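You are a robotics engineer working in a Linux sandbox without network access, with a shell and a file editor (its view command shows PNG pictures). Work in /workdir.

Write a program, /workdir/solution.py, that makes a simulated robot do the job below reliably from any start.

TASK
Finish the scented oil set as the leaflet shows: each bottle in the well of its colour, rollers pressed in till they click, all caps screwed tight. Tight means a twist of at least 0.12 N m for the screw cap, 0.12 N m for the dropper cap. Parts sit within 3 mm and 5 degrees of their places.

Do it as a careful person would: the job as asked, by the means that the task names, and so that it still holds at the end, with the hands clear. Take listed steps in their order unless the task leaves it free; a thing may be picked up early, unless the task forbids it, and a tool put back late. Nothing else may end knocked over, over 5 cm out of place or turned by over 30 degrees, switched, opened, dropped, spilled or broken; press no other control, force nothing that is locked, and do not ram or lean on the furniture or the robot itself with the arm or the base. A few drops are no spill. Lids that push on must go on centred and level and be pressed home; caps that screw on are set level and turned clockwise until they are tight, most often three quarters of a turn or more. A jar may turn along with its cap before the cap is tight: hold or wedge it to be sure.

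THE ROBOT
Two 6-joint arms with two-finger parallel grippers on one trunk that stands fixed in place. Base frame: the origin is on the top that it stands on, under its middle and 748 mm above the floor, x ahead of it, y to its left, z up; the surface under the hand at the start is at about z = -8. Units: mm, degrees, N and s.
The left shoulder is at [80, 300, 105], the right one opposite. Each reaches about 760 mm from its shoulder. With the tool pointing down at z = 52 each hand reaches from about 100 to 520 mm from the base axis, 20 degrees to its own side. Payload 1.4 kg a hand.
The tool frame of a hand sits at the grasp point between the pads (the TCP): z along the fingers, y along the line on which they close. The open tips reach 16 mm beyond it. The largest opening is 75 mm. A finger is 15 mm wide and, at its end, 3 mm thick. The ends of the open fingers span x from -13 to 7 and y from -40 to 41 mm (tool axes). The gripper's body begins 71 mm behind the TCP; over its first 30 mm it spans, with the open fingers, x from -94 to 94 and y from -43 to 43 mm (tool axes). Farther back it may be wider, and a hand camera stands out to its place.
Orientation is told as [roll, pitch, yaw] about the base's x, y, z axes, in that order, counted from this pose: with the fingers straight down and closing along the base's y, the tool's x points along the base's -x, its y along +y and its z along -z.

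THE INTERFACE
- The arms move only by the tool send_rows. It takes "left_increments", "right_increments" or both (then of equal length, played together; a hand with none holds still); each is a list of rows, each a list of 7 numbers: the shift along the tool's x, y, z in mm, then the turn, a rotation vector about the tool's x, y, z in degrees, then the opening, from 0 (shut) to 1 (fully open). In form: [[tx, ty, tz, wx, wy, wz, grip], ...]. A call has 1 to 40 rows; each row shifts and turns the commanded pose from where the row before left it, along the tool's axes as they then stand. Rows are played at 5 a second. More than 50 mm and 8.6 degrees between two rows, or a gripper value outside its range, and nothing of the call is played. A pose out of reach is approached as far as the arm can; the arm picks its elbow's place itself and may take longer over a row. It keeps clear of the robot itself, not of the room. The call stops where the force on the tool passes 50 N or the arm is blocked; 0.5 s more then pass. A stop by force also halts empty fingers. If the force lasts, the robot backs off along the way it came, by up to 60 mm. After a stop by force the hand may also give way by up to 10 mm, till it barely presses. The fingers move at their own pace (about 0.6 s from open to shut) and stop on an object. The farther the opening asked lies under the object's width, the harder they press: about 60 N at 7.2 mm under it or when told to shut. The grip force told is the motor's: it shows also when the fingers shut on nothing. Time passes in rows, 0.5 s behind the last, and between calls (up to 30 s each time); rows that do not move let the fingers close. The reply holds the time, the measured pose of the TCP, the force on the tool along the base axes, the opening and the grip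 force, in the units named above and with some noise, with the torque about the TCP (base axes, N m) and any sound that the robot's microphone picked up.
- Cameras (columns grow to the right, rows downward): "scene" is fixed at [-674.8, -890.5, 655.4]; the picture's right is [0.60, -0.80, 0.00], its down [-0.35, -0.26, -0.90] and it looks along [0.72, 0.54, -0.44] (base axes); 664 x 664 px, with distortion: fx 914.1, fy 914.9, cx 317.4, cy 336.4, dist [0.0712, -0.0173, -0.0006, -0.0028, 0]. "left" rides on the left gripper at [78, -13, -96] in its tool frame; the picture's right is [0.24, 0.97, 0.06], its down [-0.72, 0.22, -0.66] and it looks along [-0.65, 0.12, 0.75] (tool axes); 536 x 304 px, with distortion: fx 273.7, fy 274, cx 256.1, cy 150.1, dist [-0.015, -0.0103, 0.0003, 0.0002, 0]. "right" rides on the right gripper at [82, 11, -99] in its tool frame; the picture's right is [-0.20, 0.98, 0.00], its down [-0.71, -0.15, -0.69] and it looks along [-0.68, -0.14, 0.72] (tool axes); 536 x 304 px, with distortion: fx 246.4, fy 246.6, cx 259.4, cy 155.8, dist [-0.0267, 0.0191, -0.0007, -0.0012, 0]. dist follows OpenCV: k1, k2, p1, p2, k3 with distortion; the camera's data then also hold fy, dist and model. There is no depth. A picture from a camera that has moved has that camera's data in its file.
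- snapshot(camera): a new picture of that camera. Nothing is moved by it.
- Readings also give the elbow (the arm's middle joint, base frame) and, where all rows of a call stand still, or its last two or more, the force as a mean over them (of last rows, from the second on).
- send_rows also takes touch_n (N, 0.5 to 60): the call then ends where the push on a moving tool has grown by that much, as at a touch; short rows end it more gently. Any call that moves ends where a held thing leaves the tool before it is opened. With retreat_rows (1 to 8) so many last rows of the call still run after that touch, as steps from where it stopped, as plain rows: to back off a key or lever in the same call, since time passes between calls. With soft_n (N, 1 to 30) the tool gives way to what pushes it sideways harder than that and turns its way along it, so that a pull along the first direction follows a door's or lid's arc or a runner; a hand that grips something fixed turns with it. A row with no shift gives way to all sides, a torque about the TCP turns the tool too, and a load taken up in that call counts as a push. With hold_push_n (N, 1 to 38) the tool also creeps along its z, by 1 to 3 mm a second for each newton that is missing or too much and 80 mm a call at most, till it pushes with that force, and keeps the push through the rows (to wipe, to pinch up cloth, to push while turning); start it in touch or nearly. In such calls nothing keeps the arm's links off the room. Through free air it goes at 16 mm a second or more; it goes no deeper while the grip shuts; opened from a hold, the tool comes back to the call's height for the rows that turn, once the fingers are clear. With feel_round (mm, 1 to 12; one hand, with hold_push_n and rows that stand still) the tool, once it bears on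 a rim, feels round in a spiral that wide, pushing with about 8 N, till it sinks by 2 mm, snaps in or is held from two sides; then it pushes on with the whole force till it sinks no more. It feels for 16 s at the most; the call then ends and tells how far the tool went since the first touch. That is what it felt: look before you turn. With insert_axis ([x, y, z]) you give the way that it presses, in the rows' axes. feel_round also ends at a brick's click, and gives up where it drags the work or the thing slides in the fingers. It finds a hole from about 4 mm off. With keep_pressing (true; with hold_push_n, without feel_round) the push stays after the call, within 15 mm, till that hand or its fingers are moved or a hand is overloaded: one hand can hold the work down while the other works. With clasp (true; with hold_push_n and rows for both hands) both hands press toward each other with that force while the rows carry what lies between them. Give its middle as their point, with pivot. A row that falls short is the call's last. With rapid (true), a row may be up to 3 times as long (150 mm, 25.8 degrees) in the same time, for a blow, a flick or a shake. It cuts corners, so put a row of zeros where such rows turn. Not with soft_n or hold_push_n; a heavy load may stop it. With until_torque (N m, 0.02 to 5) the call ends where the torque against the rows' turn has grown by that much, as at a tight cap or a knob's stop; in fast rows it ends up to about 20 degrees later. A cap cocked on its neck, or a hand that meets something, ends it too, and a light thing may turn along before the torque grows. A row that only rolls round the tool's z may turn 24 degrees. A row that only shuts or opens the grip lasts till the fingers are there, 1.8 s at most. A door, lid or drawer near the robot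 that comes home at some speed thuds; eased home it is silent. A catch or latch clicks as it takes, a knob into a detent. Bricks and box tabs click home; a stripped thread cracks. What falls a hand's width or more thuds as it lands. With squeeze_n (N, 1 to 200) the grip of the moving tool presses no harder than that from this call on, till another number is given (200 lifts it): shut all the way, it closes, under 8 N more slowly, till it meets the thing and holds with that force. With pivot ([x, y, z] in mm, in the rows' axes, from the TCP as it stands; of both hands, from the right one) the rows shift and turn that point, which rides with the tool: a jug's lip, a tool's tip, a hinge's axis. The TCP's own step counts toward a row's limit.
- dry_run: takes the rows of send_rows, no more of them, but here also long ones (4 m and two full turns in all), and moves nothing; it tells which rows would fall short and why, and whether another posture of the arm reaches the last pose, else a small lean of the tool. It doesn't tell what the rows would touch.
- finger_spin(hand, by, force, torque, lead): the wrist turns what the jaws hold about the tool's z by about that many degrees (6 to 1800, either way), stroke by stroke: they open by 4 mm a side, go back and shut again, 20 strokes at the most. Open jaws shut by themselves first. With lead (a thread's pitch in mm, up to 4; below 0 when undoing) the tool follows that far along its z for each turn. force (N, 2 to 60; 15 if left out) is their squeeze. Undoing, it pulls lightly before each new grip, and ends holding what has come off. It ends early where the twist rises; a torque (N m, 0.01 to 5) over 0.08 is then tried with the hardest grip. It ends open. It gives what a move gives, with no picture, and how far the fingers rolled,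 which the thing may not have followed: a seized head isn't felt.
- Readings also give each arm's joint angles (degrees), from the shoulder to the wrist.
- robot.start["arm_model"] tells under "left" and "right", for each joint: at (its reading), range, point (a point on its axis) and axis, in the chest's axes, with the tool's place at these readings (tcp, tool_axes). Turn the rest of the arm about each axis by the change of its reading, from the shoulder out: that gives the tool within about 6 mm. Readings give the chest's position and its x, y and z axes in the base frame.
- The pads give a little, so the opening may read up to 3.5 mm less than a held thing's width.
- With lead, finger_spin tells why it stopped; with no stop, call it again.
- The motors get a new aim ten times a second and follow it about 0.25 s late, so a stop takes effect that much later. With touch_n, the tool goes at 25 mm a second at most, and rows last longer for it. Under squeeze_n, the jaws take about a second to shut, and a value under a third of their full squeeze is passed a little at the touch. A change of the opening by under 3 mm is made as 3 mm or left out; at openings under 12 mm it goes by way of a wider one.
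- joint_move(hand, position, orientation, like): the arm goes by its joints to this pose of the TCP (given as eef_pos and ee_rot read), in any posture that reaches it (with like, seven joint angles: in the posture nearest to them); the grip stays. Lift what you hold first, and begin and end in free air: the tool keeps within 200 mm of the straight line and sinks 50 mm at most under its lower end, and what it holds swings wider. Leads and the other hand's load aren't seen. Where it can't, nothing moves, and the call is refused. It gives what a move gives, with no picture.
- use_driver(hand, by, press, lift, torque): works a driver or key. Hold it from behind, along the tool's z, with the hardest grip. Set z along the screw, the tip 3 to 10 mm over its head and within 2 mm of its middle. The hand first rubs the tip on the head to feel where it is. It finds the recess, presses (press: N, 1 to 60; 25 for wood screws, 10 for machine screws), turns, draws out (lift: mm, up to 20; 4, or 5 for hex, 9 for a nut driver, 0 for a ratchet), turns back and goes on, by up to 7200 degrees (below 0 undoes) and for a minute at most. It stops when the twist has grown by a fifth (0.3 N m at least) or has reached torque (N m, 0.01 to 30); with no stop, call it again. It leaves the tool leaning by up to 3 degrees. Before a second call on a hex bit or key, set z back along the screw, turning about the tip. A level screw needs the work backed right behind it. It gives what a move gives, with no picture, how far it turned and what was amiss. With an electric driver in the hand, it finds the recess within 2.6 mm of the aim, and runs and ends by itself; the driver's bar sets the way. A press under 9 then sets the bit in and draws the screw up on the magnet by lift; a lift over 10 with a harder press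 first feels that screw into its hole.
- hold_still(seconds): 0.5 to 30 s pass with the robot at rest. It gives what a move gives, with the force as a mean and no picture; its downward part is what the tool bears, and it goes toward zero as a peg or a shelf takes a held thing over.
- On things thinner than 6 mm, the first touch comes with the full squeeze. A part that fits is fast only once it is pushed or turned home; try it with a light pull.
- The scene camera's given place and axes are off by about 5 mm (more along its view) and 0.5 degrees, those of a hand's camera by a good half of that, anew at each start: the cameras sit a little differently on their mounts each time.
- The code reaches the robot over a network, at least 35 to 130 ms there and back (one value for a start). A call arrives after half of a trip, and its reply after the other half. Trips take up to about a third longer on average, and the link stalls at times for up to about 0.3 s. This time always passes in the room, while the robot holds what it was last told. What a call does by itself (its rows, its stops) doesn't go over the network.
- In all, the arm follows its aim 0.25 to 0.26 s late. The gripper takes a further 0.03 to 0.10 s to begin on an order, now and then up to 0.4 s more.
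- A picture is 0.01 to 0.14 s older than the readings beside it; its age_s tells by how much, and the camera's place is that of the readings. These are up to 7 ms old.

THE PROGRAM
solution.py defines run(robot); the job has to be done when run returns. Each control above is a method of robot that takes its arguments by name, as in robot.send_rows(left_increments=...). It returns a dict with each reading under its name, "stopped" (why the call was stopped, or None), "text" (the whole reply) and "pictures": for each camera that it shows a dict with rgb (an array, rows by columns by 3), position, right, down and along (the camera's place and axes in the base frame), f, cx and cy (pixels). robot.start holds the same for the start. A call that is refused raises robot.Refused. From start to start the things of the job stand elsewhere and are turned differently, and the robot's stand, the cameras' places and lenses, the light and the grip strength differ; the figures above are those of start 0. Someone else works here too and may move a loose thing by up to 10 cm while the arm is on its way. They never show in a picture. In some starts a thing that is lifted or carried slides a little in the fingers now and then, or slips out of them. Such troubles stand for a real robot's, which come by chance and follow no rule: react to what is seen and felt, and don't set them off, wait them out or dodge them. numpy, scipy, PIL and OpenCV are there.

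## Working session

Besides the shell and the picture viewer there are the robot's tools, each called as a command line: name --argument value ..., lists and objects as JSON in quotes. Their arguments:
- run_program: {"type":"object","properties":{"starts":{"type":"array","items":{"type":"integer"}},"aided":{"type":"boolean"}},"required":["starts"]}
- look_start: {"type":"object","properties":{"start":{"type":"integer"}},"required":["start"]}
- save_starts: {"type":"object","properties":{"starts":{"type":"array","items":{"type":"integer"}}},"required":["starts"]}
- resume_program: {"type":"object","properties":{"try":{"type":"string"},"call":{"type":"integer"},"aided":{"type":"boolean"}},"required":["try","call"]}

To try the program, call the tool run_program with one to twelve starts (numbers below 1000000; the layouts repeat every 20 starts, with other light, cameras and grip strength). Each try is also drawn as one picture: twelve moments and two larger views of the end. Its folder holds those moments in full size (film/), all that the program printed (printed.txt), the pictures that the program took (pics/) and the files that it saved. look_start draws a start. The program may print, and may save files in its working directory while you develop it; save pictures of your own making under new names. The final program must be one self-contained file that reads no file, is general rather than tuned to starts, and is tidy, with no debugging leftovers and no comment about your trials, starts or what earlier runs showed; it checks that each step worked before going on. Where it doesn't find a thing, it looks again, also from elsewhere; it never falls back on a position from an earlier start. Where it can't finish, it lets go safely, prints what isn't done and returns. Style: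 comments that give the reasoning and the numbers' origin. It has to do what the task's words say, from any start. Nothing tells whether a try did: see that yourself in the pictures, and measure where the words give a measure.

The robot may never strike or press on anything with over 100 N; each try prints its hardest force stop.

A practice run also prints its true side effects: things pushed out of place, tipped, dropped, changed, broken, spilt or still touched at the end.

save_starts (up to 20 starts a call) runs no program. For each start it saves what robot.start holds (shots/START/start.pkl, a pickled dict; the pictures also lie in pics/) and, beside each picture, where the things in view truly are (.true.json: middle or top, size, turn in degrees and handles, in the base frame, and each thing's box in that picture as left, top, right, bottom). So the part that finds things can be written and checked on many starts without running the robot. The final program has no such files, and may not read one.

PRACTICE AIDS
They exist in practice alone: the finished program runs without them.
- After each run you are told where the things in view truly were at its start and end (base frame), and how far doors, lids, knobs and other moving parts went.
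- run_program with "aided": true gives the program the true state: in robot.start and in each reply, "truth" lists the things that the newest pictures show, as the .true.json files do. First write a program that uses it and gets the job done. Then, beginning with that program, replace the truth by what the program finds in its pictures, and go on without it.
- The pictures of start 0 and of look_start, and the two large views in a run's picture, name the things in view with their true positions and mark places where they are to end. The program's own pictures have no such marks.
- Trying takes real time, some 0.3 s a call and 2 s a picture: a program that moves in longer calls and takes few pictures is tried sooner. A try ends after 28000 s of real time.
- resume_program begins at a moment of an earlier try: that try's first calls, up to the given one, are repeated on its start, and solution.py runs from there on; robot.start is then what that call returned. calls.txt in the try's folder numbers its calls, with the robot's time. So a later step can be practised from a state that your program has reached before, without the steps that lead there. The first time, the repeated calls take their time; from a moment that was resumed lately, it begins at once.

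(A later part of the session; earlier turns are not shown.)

View /workdir/tmp/m.png

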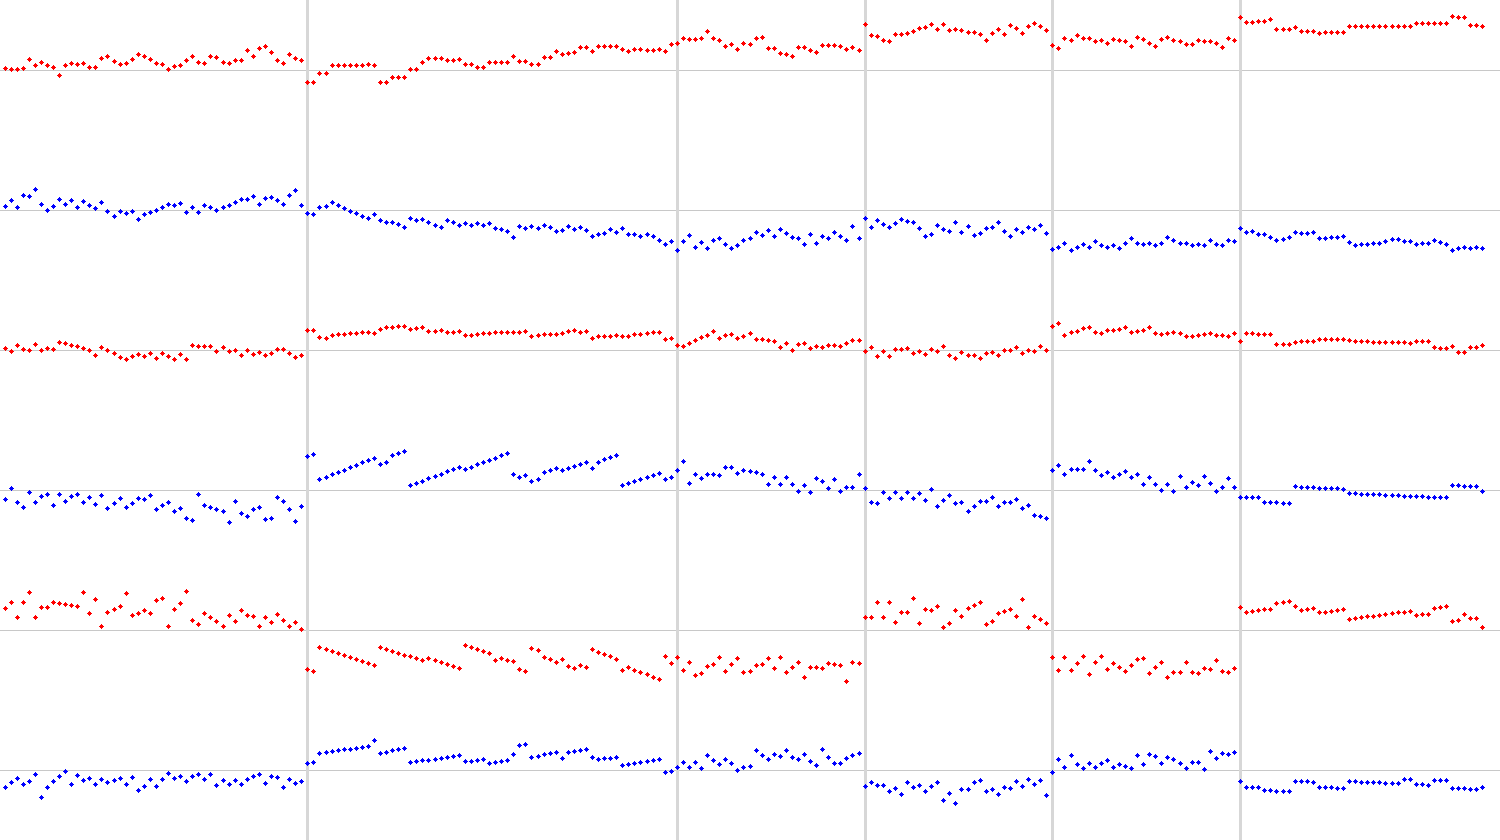

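```bash
cd /workdir; ls; wc -l src/*.py; cat build.sh; cat src/a_head.py src/b_arm.py
```

```text
build
build.sh
cache
dev
pics
runs
shots
solution.py
src
start0
tmp
   93 src/a_head.py
  181 src/b_arm.py
  226 src/c_shapes.py
  430 src/d_world.py
  246 src/e_find.py
  211 src/f_rig.py
  202 src/g_survey.py
  110 src/h_plan.py
  119 src/i_skill.py
 1818 total
#!/bin/sh
cd /workdir; cat src/*.py > build/core.py
"""Finish the scented oil set: bottles into their wells, rollers in, caps and dropper on."""
import collections
import contextlib
import functools
import itertools

import cv2
import numpy as np
from scipy import ndimage
from scipy.sparse.csgraph import dijkstra
from scipy.spatial import ConvexHull, KDTree
from scipy.spatial.transform import Rotation

# ----------------------------------------------------------------------------------------
# Geometry. Units are mm, degrees and N. Poses are 4 x 4 matrices, single or stacked.
# ----------------------------------------------------------------------------------------
X, Y, Z = np.eye(3)
RAD = np.pi / 180
inv = np.linalg.inv


def norm(v):
    return np.sqrt(np.einsum("...i,...i", v, v))


def unit(v):
    return v / np.maximum(norm(v), 1e-9)[..., None]


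def shift(x=0.0, y=0.0, z=0.0):
    step = np.stack(np.broadcast_arrays(x, y, z), -1)
    pose = np.tile(np.eye(4), step.shape[:-1] + (1, 1))
    pose[..., :3, 3] = step
    return pose


def turn(axis, angle):
    """A turn about the axis "x", "y" or "z"."""
    i, j = {"x": (1, 2), "y": (2, 0), "z": (0, 1)}[axis]
    angle = np.asarray(angle, float) * RAD
    pose = np.tile(np.eye(4), angle.shape + (1, 1))
    pose[..., i, i] = pose[..., j, j] = np.cos(angle)
    pose[..., j, i] = np.sin(angle)
    pose[..., i, j] = -np.sin(angle)
    return pose


def nudge(six):
    """The pose given by a shift and a rotation vector."""
    six = np.asarray(six, float)
    pose = shift(six[..., 0], six[..., 1], six[..., 2])
    pose[..., :3, :3] = Rotation.from_rotvec(six[..., 3:] * RAD).as_matrix()
    return pose


def as_six(pose):
    rotation = Rotation.from_matrix(pose[..., :3, :3]).as_rotvec() / RAD
    return np.concatenate([pose[..., :3, 3], rotation], -1)


def apply(pose, points):
    """One point (3) or many (n x 3), carried by each of the poses."""
    points = np.asarray(points, float)
    if points.ndim == 1:
        return pose[..., :3, :3] @ points + pose[..., :3, 3]
    return points @ np.swapaxes(pose[..., :3, :3], -1, -2) + pose[..., None, :3, 3]


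def heading(v):
    return np.arctan2(v[..., 1], v[..., 0]) / RAD


def angle_between(a, b):
    return np.arccos(np.clip(np.sum(unit(a) * unit(b), -1), -1, 1)) / RAD


def grid(*axes):
    """All combinations of the axes' values, as one flat array for each axis."""
    return [a.ravel() for a in np.meshgrid(*axes, indexing="ij")]


class Setback(Exception):
    """A step didn't work out. It can be tried again after a new look."""


class NoWay(Setback):
    """An arm can't get somewhere; it hasn't moved."""


def log(*a): pass  # DEV
def checkpoint(*a): pass  # DEV


# ----------------------------------------------------------------------------------------
# The arms. Link lengths are those of robot.start["arm_model"]; both arms are described
# with the right arm's signs for the six joints that move.
# ----------------------------------------------------------------------------------------
SIDE = {"left": 1, "right": -1}
OTHER = {"left": "right", "right": "left"}
UPPER_ARM, FOREARM, WRIST_DROP, WRIST_TO_TCP = 264.0, (245.0, 60.0), 74.0, (-44.0, 0.0, -166.3)
JOINT_LOW = np.array([-145, -60, 20, -86.8, 8, -116.5])  # less the folded and stretched ends
JOINT_HIGH = np.array([145, 115, 165, 86.8, 172, 116.5])
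DOWN = turn("y", 180)  # the tool's axes at roll = pitch = yaw = 0
STIFFNESS = np.array([80, 80, 80, 10, 10, 10]) * RAD  # N m a degree, measured by pressing
FRICTION = np.array([0.28, 0.55, 0.5, 0.42, 0.38, 0.42])  # degrees that a joint trails its aim


def shoulder(hand):
    return np.array([60.0, 300.0 * SIDE[hand], 105.0])


def links(hand, q):
    """The frames of turret, upper arm, forearm, wrist, hand and tool."""
    q = np.moveaxis(np.asarray(q, float), -1, 0)
    steps = [shift(*shoulder(hand)) @ turn("z", q[0]),
             shift(20) @ turn("y", q[1]),
             shift(z=UPPER_ARM) @ turn("y", q[2] - 90),
             shift(FOREARM[0], 0, FOREARM[1]) @ turn("y", q[3] - 90),
             shift(z=-WRIST_DROP) @ turn("x", 90 - q[4]),
             turn("z", -q[5]) @ shift(*WRIST_TO_TCP) @ DOWN]
    return list(itertools.accumulate(steps, np.matmul))


def joints_for(hand, tool):
    """The joint angles that give a tool pose, elbow up; NaN where it is too far."""
    axes = tool[..., :3, :3] @ DOWN[:3, :3]
    wrist = tool[..., :3, 3] - axes @ WRIST_TO_TCP - shoulder(hand)
    swing = heading(wrist)
    axes = turn("z", -swing)[..., :3, :3] @ axes
    pitch = np.arctan2(axes[..., 0, 2], axes[..., 2, 2])
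    lean = np.arcsin(np.clip(axes[..., 1, 2], -1, 1))
    roll = np.arctan2(-axes[..., 1, 0], axes[..., 1, 1])
    out = norm(wrist[..., :2]) - 20 + WRIST_DROP * np.sin(pitch)
    up = wrist[..., 2] + WRIST_DROP * np.cos(pitch)
    forearm = np.hypot(*FOREARM)
    cosine = (out ** 2 + up ** 2 - UPPER_ARM ** 2 - forearm ** 2) / (2 * UPPER_ARM * forearm)
    bend = np.arccos(np.where(np.abs(cosine) < 1, cosine, np.nan))
    lift = np.arctan2(out, up) - np.arctan2(forearm * np.sin(bend), UPPER_ARM + forearm * cosine)
    elbow = bend + np.arctan2(FOREARM[1], FOREARM[0])
    angles = [swing * RAD, lift, elbow, pitch - lift - elbow + np.pi, lean + np.pi / 2, roll]
    return np.stack(angles, -1) / RAD


def joint_room(q):
    """Degrees left to the nearest joint limit."""
    return np.nan_to_num(np.minimum(q - JOINT_LOW, JOINT_HIGH - q).min(-1), nan=-99.0)


def joint_axes(frames):
    """A point on each joint's axis, and the axis."""
    along = (Z, Y, Y, Y, -X, Z)
    axes = np.stack([f[..., :3, :3] @ a for f, a in zip(frames, along)], -2)
    return np.stack([f[..., :3, 3] for f in frames[:5] + frames[4:5]], -2), axes


def levers(hand, q, point):
    """How a point on the tool moves, in mm for each radian of each joint (6 x 3)."""
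    frames = links(hand, q)
    origins, axes = joint_axes(frames)
    return np.cross(axes, apply(frames[-1], point) - origins)


def weight_torques(hand, q):
    """Roughly what the arm's weight puts on each joint, in N m. Only the pattern counts:
    how far a joint yields to it is estimated from the pictures."""
    frames = links(hand, q)
    origins, axes = joint_axes(frames)
    torques = np.zeros(np.shape(q))
    masses = [(1.47, (0, 0, 132)), (0.98, (122, 0, 54)), (0.47, (55, 0, -60)),
              (0.4, (0, 0, -37)), (0.7, (-44, 0, -86))]
    for link, (kg, centre) in enumerate(masses, 1):
        arm = (apply(frames[link], centre)[..., None, :] - origins) / 1000
        torques[..., :link + 1] += np.sum(axes * np.cross(arm, -9.81 * kg * Z), -1)[..., :link + 1]
    return torques


def read_tool(reply, hand):
    tool = shift(*reply[f"{hand}_eef_pos"])
    tool[:3, :3] = Rotation.from_euler("xyz", reply[f"{hand}_ee_rot"], degrees=True).as_matrix()
    return tool @ DOWN


Posture = collections.namedtuple("Posture", "q way width")


class Arm:
    """Drives one arm by its joint angles, as the motors read them.

    Each joint sticks until its aim is some tenths of a degree away, which makes several
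    millimetres at the fingers. So the aim is kept ahead of each joint, in the direction
    in which that joint is to go, by a lead that is learnt from the readings.
    """

    def __init__(self, robot, hand, listener):
        self.robot, self.hand, self.listener = robot, hand, listener
        self.take_reading(robot.start)
        self.aim = self.q.copy()
        self.opening = self.width
        self.way = np.zeros(6)  # +1 or -1: how each joint moved last
        self.droop = np.zeros(6)  # the lead that a load needs, besides friction
        self.sounds = []
        self.report()

    def report(self):
        self.listener(self.hand, Posture(self.q, self.way, self.width))

    def take_reading(self, reply):
        self.reply = reply
        self.q = joints_for(self.hand, read_tool(reply, self.hand))
        self.width = reply[f"{self.hand}_grip_width"]
        self.squeeze = reply[f"{self.hand}_grasp_force"]
        self.force = np.array(reply[f"{self.hand}_force"])
        self.moment = np.array(reply[f"{self.hand}_moment"])

    def note(self, reply):
        before = self.q
        self.take_reading(reply)
        self.way = np.where(np.abs(self.q - before) > 0.12, np.sign(self.q - before), self.way)
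        self.report()
        self.sounds += [line for line in reply["text"].splitlines() if "sound" in line]

    def jump(self, q):
        """Set the aim outright. Rows only add to it, so this is how it becomes known."""
        tool = links(self.hand, q)[-1] @ DOWN
        angles = Rotation.from_matrix(tool[:3, :3]).as_euler("xyz", degrees=True)
        self.note(self.robot.joint_move(
            hand=self.hand, position=tool[:3, 3].tolist(), orientation=angles.tolist(),
            like=self.reply[f"{self.hand}_joint angles"]))
        self.aim = np.array(q, float)

    def send(self, aims, **options):
        """Play aims for the joints as rows, cut up to stay under 50 mm and 8.6 degrees."""
        if self.aim is None:
            self.jump(np.clip(self.q, JOINT_LOW, JOINT_HIGH))
        path = [self.aim]
        for aim in np.clip(aims, JOINT_LOW - [0, 20, 4, 0, 4, 0], JOINT_HIGH):
            begin = path[-1]
            tools = links(self.hand, np.linspace(begin, aim, 9))[-1]
            steps = as_six(inv(tools[:-1]) @ tools[1:])
            count = int(8 * max(norm(steps[:, :3]).max() / 42, norm(steps[:, 3:]).max() / 7.8)) + 1
            path += list(np.linspace(begin, aim, count + 1)[1:])
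        tools = links(self.hand, np.array(path))[-1]
        rows = [[*step, min(self.opening / 75, 1.0)]
                for step in as_six(inv(tools[:-1]) @ tools[1:]).tolist()]
        for first in range(0, len(rows), 40):
            chunk = rows[first:first + 40]
            self.note(self.robot.send_rows(**{f"{self.hand}_increments": chunk}, **options))
            self.aim = path[first + len(chunk)]
            reason = self.reply["stopped"] or next((key for key in self.reply if "out of reach" in key), None)
            if reason:
                log("STOP", [l for l in self.reply["text"].splitlines() if "reach" in l or "stop" in l])  # DEV
                self.aim = None
                raise Setback(f"the {self.hand} arm was stopped: {reason}")

    def follow(self, path, push=0.0, learn=False, **options):
        """Go through a list of joint angles. The aim of a joint that is to stay goes to the
        middle of its dead band. `push` is a further lead, to press on something."""
        start, last, way, aims = self.q, self.q, np.zeros(6), []
        for q in path:
            going = np.abs(q - last) > 0.015
            way = np.where(going, np.sign(q - last), way)
            last = np.where(going, q, last)
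            aims.append(q + self.droop + way * FRICTION + push)
        self.send(aims, **options)
        if learn:
            short = np.clip(path[-1] - self.q, -0.5, 0.5)
            stuck = (way != 0) & ((self.q - start) * way < 0.04)
            self.droop = np.clip(self.droop + 0.35 * short + 0.07 * way * stuck, -1.2, 1.2)

    def grip(self, opening, **options):
        self.opening = float(opening)
        self.send([self.q if self.aim is None else self.aim], **options)
```

```bash
cd /workdir; cat src/c_shapes.py
```

```text
# ----------------------------------------------------------------------------------------
# Shapes, measured in close pictures. The set comes in sizes some percent apart, all parts
# alike: these are the dimensions at scale 1, and the scale is estimated at each start.
# ----------------------------------------------------------------------------------------
class Solid:
    """A convex body, given by its corners."""

    def __init__(self, corners):
        self.corners = np.asarray(corners, float)
        self.planes = np.unique(ConvexHull(self.corners).equations.round(5), axis=0)
        self.centre = (self.corners.min(0) + self.corners.max(0)) / 2
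        self.radius = norm(self.corners - self.centre).max()

    def gap(self, points):
        """Distance from the body; it errs on the short side near edges."""
        return (points @ self.planes[:, :3].T + self.planes[:, 3]).max(-1)

    def passage(self, eye, points, margin):
        """Where the line from each point (0) to the eye (1) enters the body, grown by the
        margin, and where it leaves by each face."""
        height = points @ self.planes[:, :3].T + self.planes[:, 3] - margin
        climb = (eye - points) @ self.planes[:, :3].T + 1e-9
        crossing = -height / climb
        return np.where(climb < 0, crossing, 0).max(-1), np.where(climb > 0, crossing, 1)

    def hides(self, eye, points, margin):
        enters, leaves = self.passage(eye, points, margin)
        return enters < leaves.min(-1)


def box(xs, ys, zs):
    return Solid(list(itertools.product(xs, ys, zs)))


def circle(radius, z, count=16, x=0.0, y=0.0):
    a = np.linspace(0, 2 * np.pi, count + 1)
    return np.stack([x + radius * np.cos(a), y + radius * np.sin(a), np.full_like(a, z)], 1)


def rectangle(half_x, half_y, z, x=0.0, y=0.0):
    signs = np.array([[1, 1, 0], [-1, 1, 0], [-1, -1, 0], [1, -1, 0], [1, 1, 0]])
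    return signs * [half_x, half_y, 0] + [x, y, z]


def turned(*profile):
    """A round body from (radius, z) pairs."""
    return Solid(np.vstack([circle(radius, z) for radius, z in profile]))


class Shape:
    """What a thing fills (solids) and how it looks (edges, and spots of known colour)."""

    def __init__(self, *solids, step=1.5):
        self.solids, self.step = list(solids), step
        self.creases = np.zeros((0, 6))  # point and direction
        self.flanks = np.zeros((0, 4))  # radius, z and their slopes along a round body
        self.spots = {}

    def line(self, corners):
        corners = np.asarray(corners, float)
        for a, b in zip(corners, corners[1:]):
            self.creases = np.vstack([self.creases, self.samples(a, b)])

    def rim(self, radius, z, x=0.0, y=0.0):
        points = circle(radius, z, int(6.28 * radius / self.step) + 4, x, y)[1:]
        along = np.cross(Z, points - [x, y, z]) / radius
        self.creases = np.vstack([self.creases, np.hstack([points, along])])

    def lathe(self, *profile):
        self.solids.append(turned(*profile))
        for a, b in zip(np.array(profile, float), np.array(profile[1:], float)):
            self.flanks = np.vstack([self.flanks, self.samples(a, b)])

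    def samples(self, a, b):
        count = int(norm(b - a) / self.step + 0.777)
        share = (np.arange(count)[:, None] + 0.5) / max(count, 1)
        return np.hstack([a + share * (b - a), np.tile(unit(b - a), (count, 1))])

    def edges(self, eye):
        """Points and directions of the creases and of the outline as seen from the eye (or
        from each of several), and which of them exist."""
        radius, z, widening, rise = np.tile(self.flanks, (2, 1)).T
        eye = eye[..., None, :]
        cosine = (radius + (eye[..., 2] - z) * widening / rise) / (norm(eye[..., :2]) + 1e-6)
        around = np.arccos(np.clip(cosine, -1, 1)) * np.repeat([1, -1], len(self.flanks))
        c, s = np.cos(heading(eye) * RAD + around), np.sin(heading(eye) * RAD + around)
        outline = np.broadcast_arrays(radius * c, radius * s, z, widening * c, widening * s, rise)
        creases = np.broadcast_to(self.creases, eye.shape[:-2] + self.creases.shape)
        return (np.concatenate([creases, np.stack(outline, -1)], -2),
                np.concatenate([np.ones(creases.shape[:-1], bool), np.abs(cosine) < 0.95], -1))

    def hides(self, eye, points, margin):
        return np.any([solid.hides(eye, points, margin) for solid in self.solids], 0)

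    def bounds(self):
        return Solid(np.vstack([solid.corners for solid in self.solids]))


D = dict(floor=6, wz=0, lz=0.72, rh=25.53, rx=36.52, ry=124.86, wx=8.59, wp=60, ws=12.58, wb=16.64, lx=-23.35, lhx=9.01, lhy=25.01,
         hx=18.23, hy0=92, hy1=-55.09, hy2=-94.65, hh=15.71, ht=57.74, ho=70, hp=47.97, hr=4.89, hto=-74.8, htr=3.76, htx=17.84,
         b_half=12, b_sh=54.81, b_nz=57.86, b_top=68, b_lh=10.05, b_l0=7.78, b_l1=52.03,
         m_half=16, m_sh=58.09, m_nz=61.85, m_top=72, m_lh=14.22, m_l0=10.66, m_l1=55.27, nr=7.03, bore=4.9, nrim=6.75, bev=0.54,
         p_r=4.61, p_l=8, p_e=3.64, p_c=-6.5, h_e=5.7, h_t=9.3, h_r=7.37, h_l=7.73, ball=5, balltop=12.8, c_r=11.41, c_l=30, c_e=10.61, c_in=8.54,
         d_r=12.26, d_l=17.72, d_in=8.5, d_top=46.08, d_b=7.17, d_n=5.12, d_tip=-50.11, d_pr=2.63,
         fx=5.85, fz=15.7, fx0=-3.9, ft0=2.7, ft1=7.62, fz1=-11.99, ft2=22.28, fsx=-54.43, fsy=2.24, fy0=-0.44)
COLOURS = ("lavender", "rose", "mint", "marigold")


def rack_shape(D):
    wells = [(k * D["wp"], half) for k, half in zip((1.5, 0.5, -0.5, -1.5), (D["ws"],) * 3 + (D["wb"],))]
    across, height = (-D["rx"], D["rx"]), (0, D["rh"])
    shape = Shape(box(across, (-D["ry"], D["ry"]), (0, D["floor"])), step=5)
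    shape.solids += [box((-13, 13), (-150, 150), (0, 3)), box((-6, 6), (-145, 145), (0, 6))]  # brackets, screws
    ends = [D["ry"], *(y + side * half for y, half in wells for side in (1, -1)), -D["ry"]]
    shape.solids += [box(across, ys, height) for ys in zip(ends[::2], ends[1::2])]
    outline = rectangle(D["rx"], D["ry"], D["rh"])
    shape.line(outline)
    for corner in outline[:4]:
        shape.line([corner, corner * [1, 1, 0]])
    for y, half in wells:
        shape.solids += [box((side * D["rx"], D["wx"] + side * half), (y - 30, y + 30), height) for side in (1, -1)]
        shape.line(rectangle(half, half, D["rh"] + D["wz"], D["wx"], y))
        shape.line(rectangle(D["lhx"], D["lhy"], D["rh"] + D["lz"], D["lx"], y))
    return shape


def holder_shape(D):
    shape = Shape(box((-D["hx"], D["hx"]), (D["hy2"], D["hy0"]), (0, D["hh"])),
                  box((-D["htx"], D["htx"]), (D["hy2"], D["hy1"]), (0, D["ht"])), step=4)
    for x in (-1, 1):
        shape.line([(x * D["hx"], D["hy0"], 0), (x * D["hx"], D["hy0"], D["hh"]), (x * D["hx"], D["hy1"], D["hh"])])
        shape.line([(x * D["htx"], D["hy1"], D["hh"]), (x * D["htx"], D["hy1"], D["ht"]),
                    (x * D["htx"], D["hy2"], D["ht"]), (x * D["htx"], D["hy2"], 0)])
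    for x, y, z in ((D["hx"], D["hy0"], D["hh"]), (D["htx"], D["hy1"], D["ht"]), (D["htx"], D["hy2"], D["ht"])):
        shape.line([(-x, y, z), (x, y, z)])
    for k in range(3):
        shape.rim(D["hr"], D["hh"], y=D["ho"] - k * D["hp"])
    shape.rim(D["htr"], D["ht"], y=D["hto"])
    shape.spots["warm"] = np.stack(grid([-11, 11], np.arange(-50, 90, 12), [D["hh"]]), 1)
    return shape


def bottle_shape(D, colour):
    k = "m_" if colour == "marigold" else "b_"
    half, shoulders, neck, top, label, low, high = (D[k + n] for n in ("half", "sh", "nz", "top", "lh", "l0", "l1"))
    shape = Shape(Solid(np.vstack([rectangle(half, half, 0), rectangle(half, half, shoulders),
                                   circle(D["nr"], neck)])), step=2.5)
    shape.lathe((D["nr"], neck), (D["nr"], top))
    shape.rim(D["nrim"], top)
    corner = half - D["bev"]
    faces = turn("z", [0, 90, 180, 270])
    for face in faces:
        shape.line(apply(face, [(corner, corner, 3), (corner, corner, shoulders), (corner, -corner, shoulders)]))
        shape.line(apply(face, [(half, label, low), (half, label, high), (half, -label, high),
                                (half, -label, low), (half, label, low)]))
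    shape.spots[colour] = apply(faces, np.stack(grid([half], [2.5 - label, label - 2.5], [16, 28, 34, 39]), 1)).reshape(-1, 3)
    shape.spots["dark"] = np.vstack([circle(half - 2.5, neck - 1, 8), circle(D["nr"], top - 4, 8)])
    return shape


def roller_shape(D):
    shape = Shape(step=1.2)
    shape.lathe((D["p_e"], -D["p_l"]), (D["p_r"], D["p_c"]), (D["p_r"], 0))
    shape.lathe((D["h_r"], 0), (D["h_r"], D["h_l"]), (D["h_e"], D["h_t"]))
    shape.lathe((D["ball"], D["h_t"]), (0.62 * D["ball"], D["balltop"] - 0.9), (0.5, D["balltop"]))
    for radius, z in ((D["p_e"], -D["p_l"]), (D["p_r"], -0.1), (D["h_r"], 0), (D["h_r"], D["h_l"]), (D["ball"], D["h_t"])):
        shape.rim(radius, z)
    shape.spots["white"] = np.vstack([circle(D["h_r"], 2, 10), circle(D["h_r"], 5.5, 10), circle(D["p_r"], -5, 10)])
    return shape


def cap_shape(D):
    shape = Shape()
    shape.lathe((D["c_r"], 0), (D["c_r"], D["c_l"]))
    for radius, z in ((D["c_r"], 0), (D["c_in"], 0), (D["c_e"], D["c_l"])):
        shape.rim(radius, z)
    shape.spots["warm"] = np.vstack([circle(D["c_r"], z, 10) for z in (4, 15, 26)] + [circle(5, D["c_l"], 8)])
    shape.spots["dark"] = circle(4, 0, 8)
    return shape


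def dropper_shape(D):
    shape = Shape(step=2)
    shape.lathe((D["d_r"], 0), (D["d_r"], D["d_l"]))
    shape.lathe((D["d_n"], D["d_l"]), *[(D["d_b"] * np.cos(a), D["d_top"] - D["d_b"] * (1 - np.sin(a))) for a in (0, 0.5, 1, 1.5)])
    shape.lathe((1.5, D["d_tip"]), (D["d_pr"], D["d_tip"] + 9), (D["d_pr"], 0))
    for radius, z in ((D["d_r"], 0), (D["d_r"] - 0.3, D["d_l"])):
        shape.rim(radius, z)
    shape.spots["black"] = np.vstack([circle(D["d_r"], z, 10) for z in (4, 15)] + [circle(D["d_b"], z, 8) for z in (30, 38)])
    return shape


def finger_shape(D, side):
    """A finger in the tool's axes, with its pad at y = 0."""
    mirror = [1, side, 1]
    back = np.array([(D["fx"], D["ft0"], D["fz"]), (D["fx"], D["ft1"], D["fz1"]), (D["fx"], D["ft2"], -47)])
    slope = np.array([(D["fx0"], D["fy0"], D["fz"]), (D["fsx"], D["fsy"], -38)])
    knee = slope[0] + (slope[1] - slope[0]) * (D["fz"] - D["fz1"]) / (D["fz"] + 38)
    waist = [back[1], (D["fx"], 0, D["fz1"]), knee, knee + [0, 4, 0]]
    tip = [back[0], (D["fx"], D["fy0"], D["fz"]), slope[0], (D["fx0"], D["ft0"], D["fz"])]
    root = [back[2], (D["fx"], 2, -47), (-52, 2, -47), (-52, 21, -47), slope[1]]
    shape = Shape(Solid(np.array(tip + waist) * mirror), Solid(np.array(waist + root) * mirror),
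                  box((-92, D["fx"]), (2 * side, 22 * side), (-62, -46)), step=1.5)
    shape.line(back * mirror)
    shape.line(slope * mirror)
    shape.step = 0.7
    shape.line(np.array([tip[0], tip[3], tip[2]]) * mirror)
    return shape


def all_shapes(D):
    return {"rack": rack_shape(D), "holder": holder_shape(D), "roller": roller_shape(D),
            "cap": cap_shape(D), "dropper": dropper_shape(D),
            "finger+": finger_shape(D, 1), "finger-": finger_shape(D, -1),
            "palm": Shape(box((-92, 16), (-66, 66), (-84, -58)), box((-76, -12), (-32, 32), (-200, -84))),
            **{colour: bottle_shape(D, colour) for colour in COLOURS}}


SHAPES = all_shapes(D)
MIDDLE = {"rack": 0, "holder": 0, "roller": 4.5, "cap": 15, "dropper": 10, **dict.fromkeys(COLOURS, 30)}
ROBOT_BASE = [(Shape(turned((56, 0), (56, 60)), turned((42, 60), (42, 90)), Solid(np.vstack([rectangle(24, 22, 90), rectangle(24, 22, 600, -220)]))), np.eye(4))]
ROBOT_BASE += [(Shape(box((-44, 44), (-114, 114), (0, 15)), box((-37, 45), (-42, 42), (20, 110))),
                shift(*shoulder(hand)[:2])) for hand in SIDE]
```

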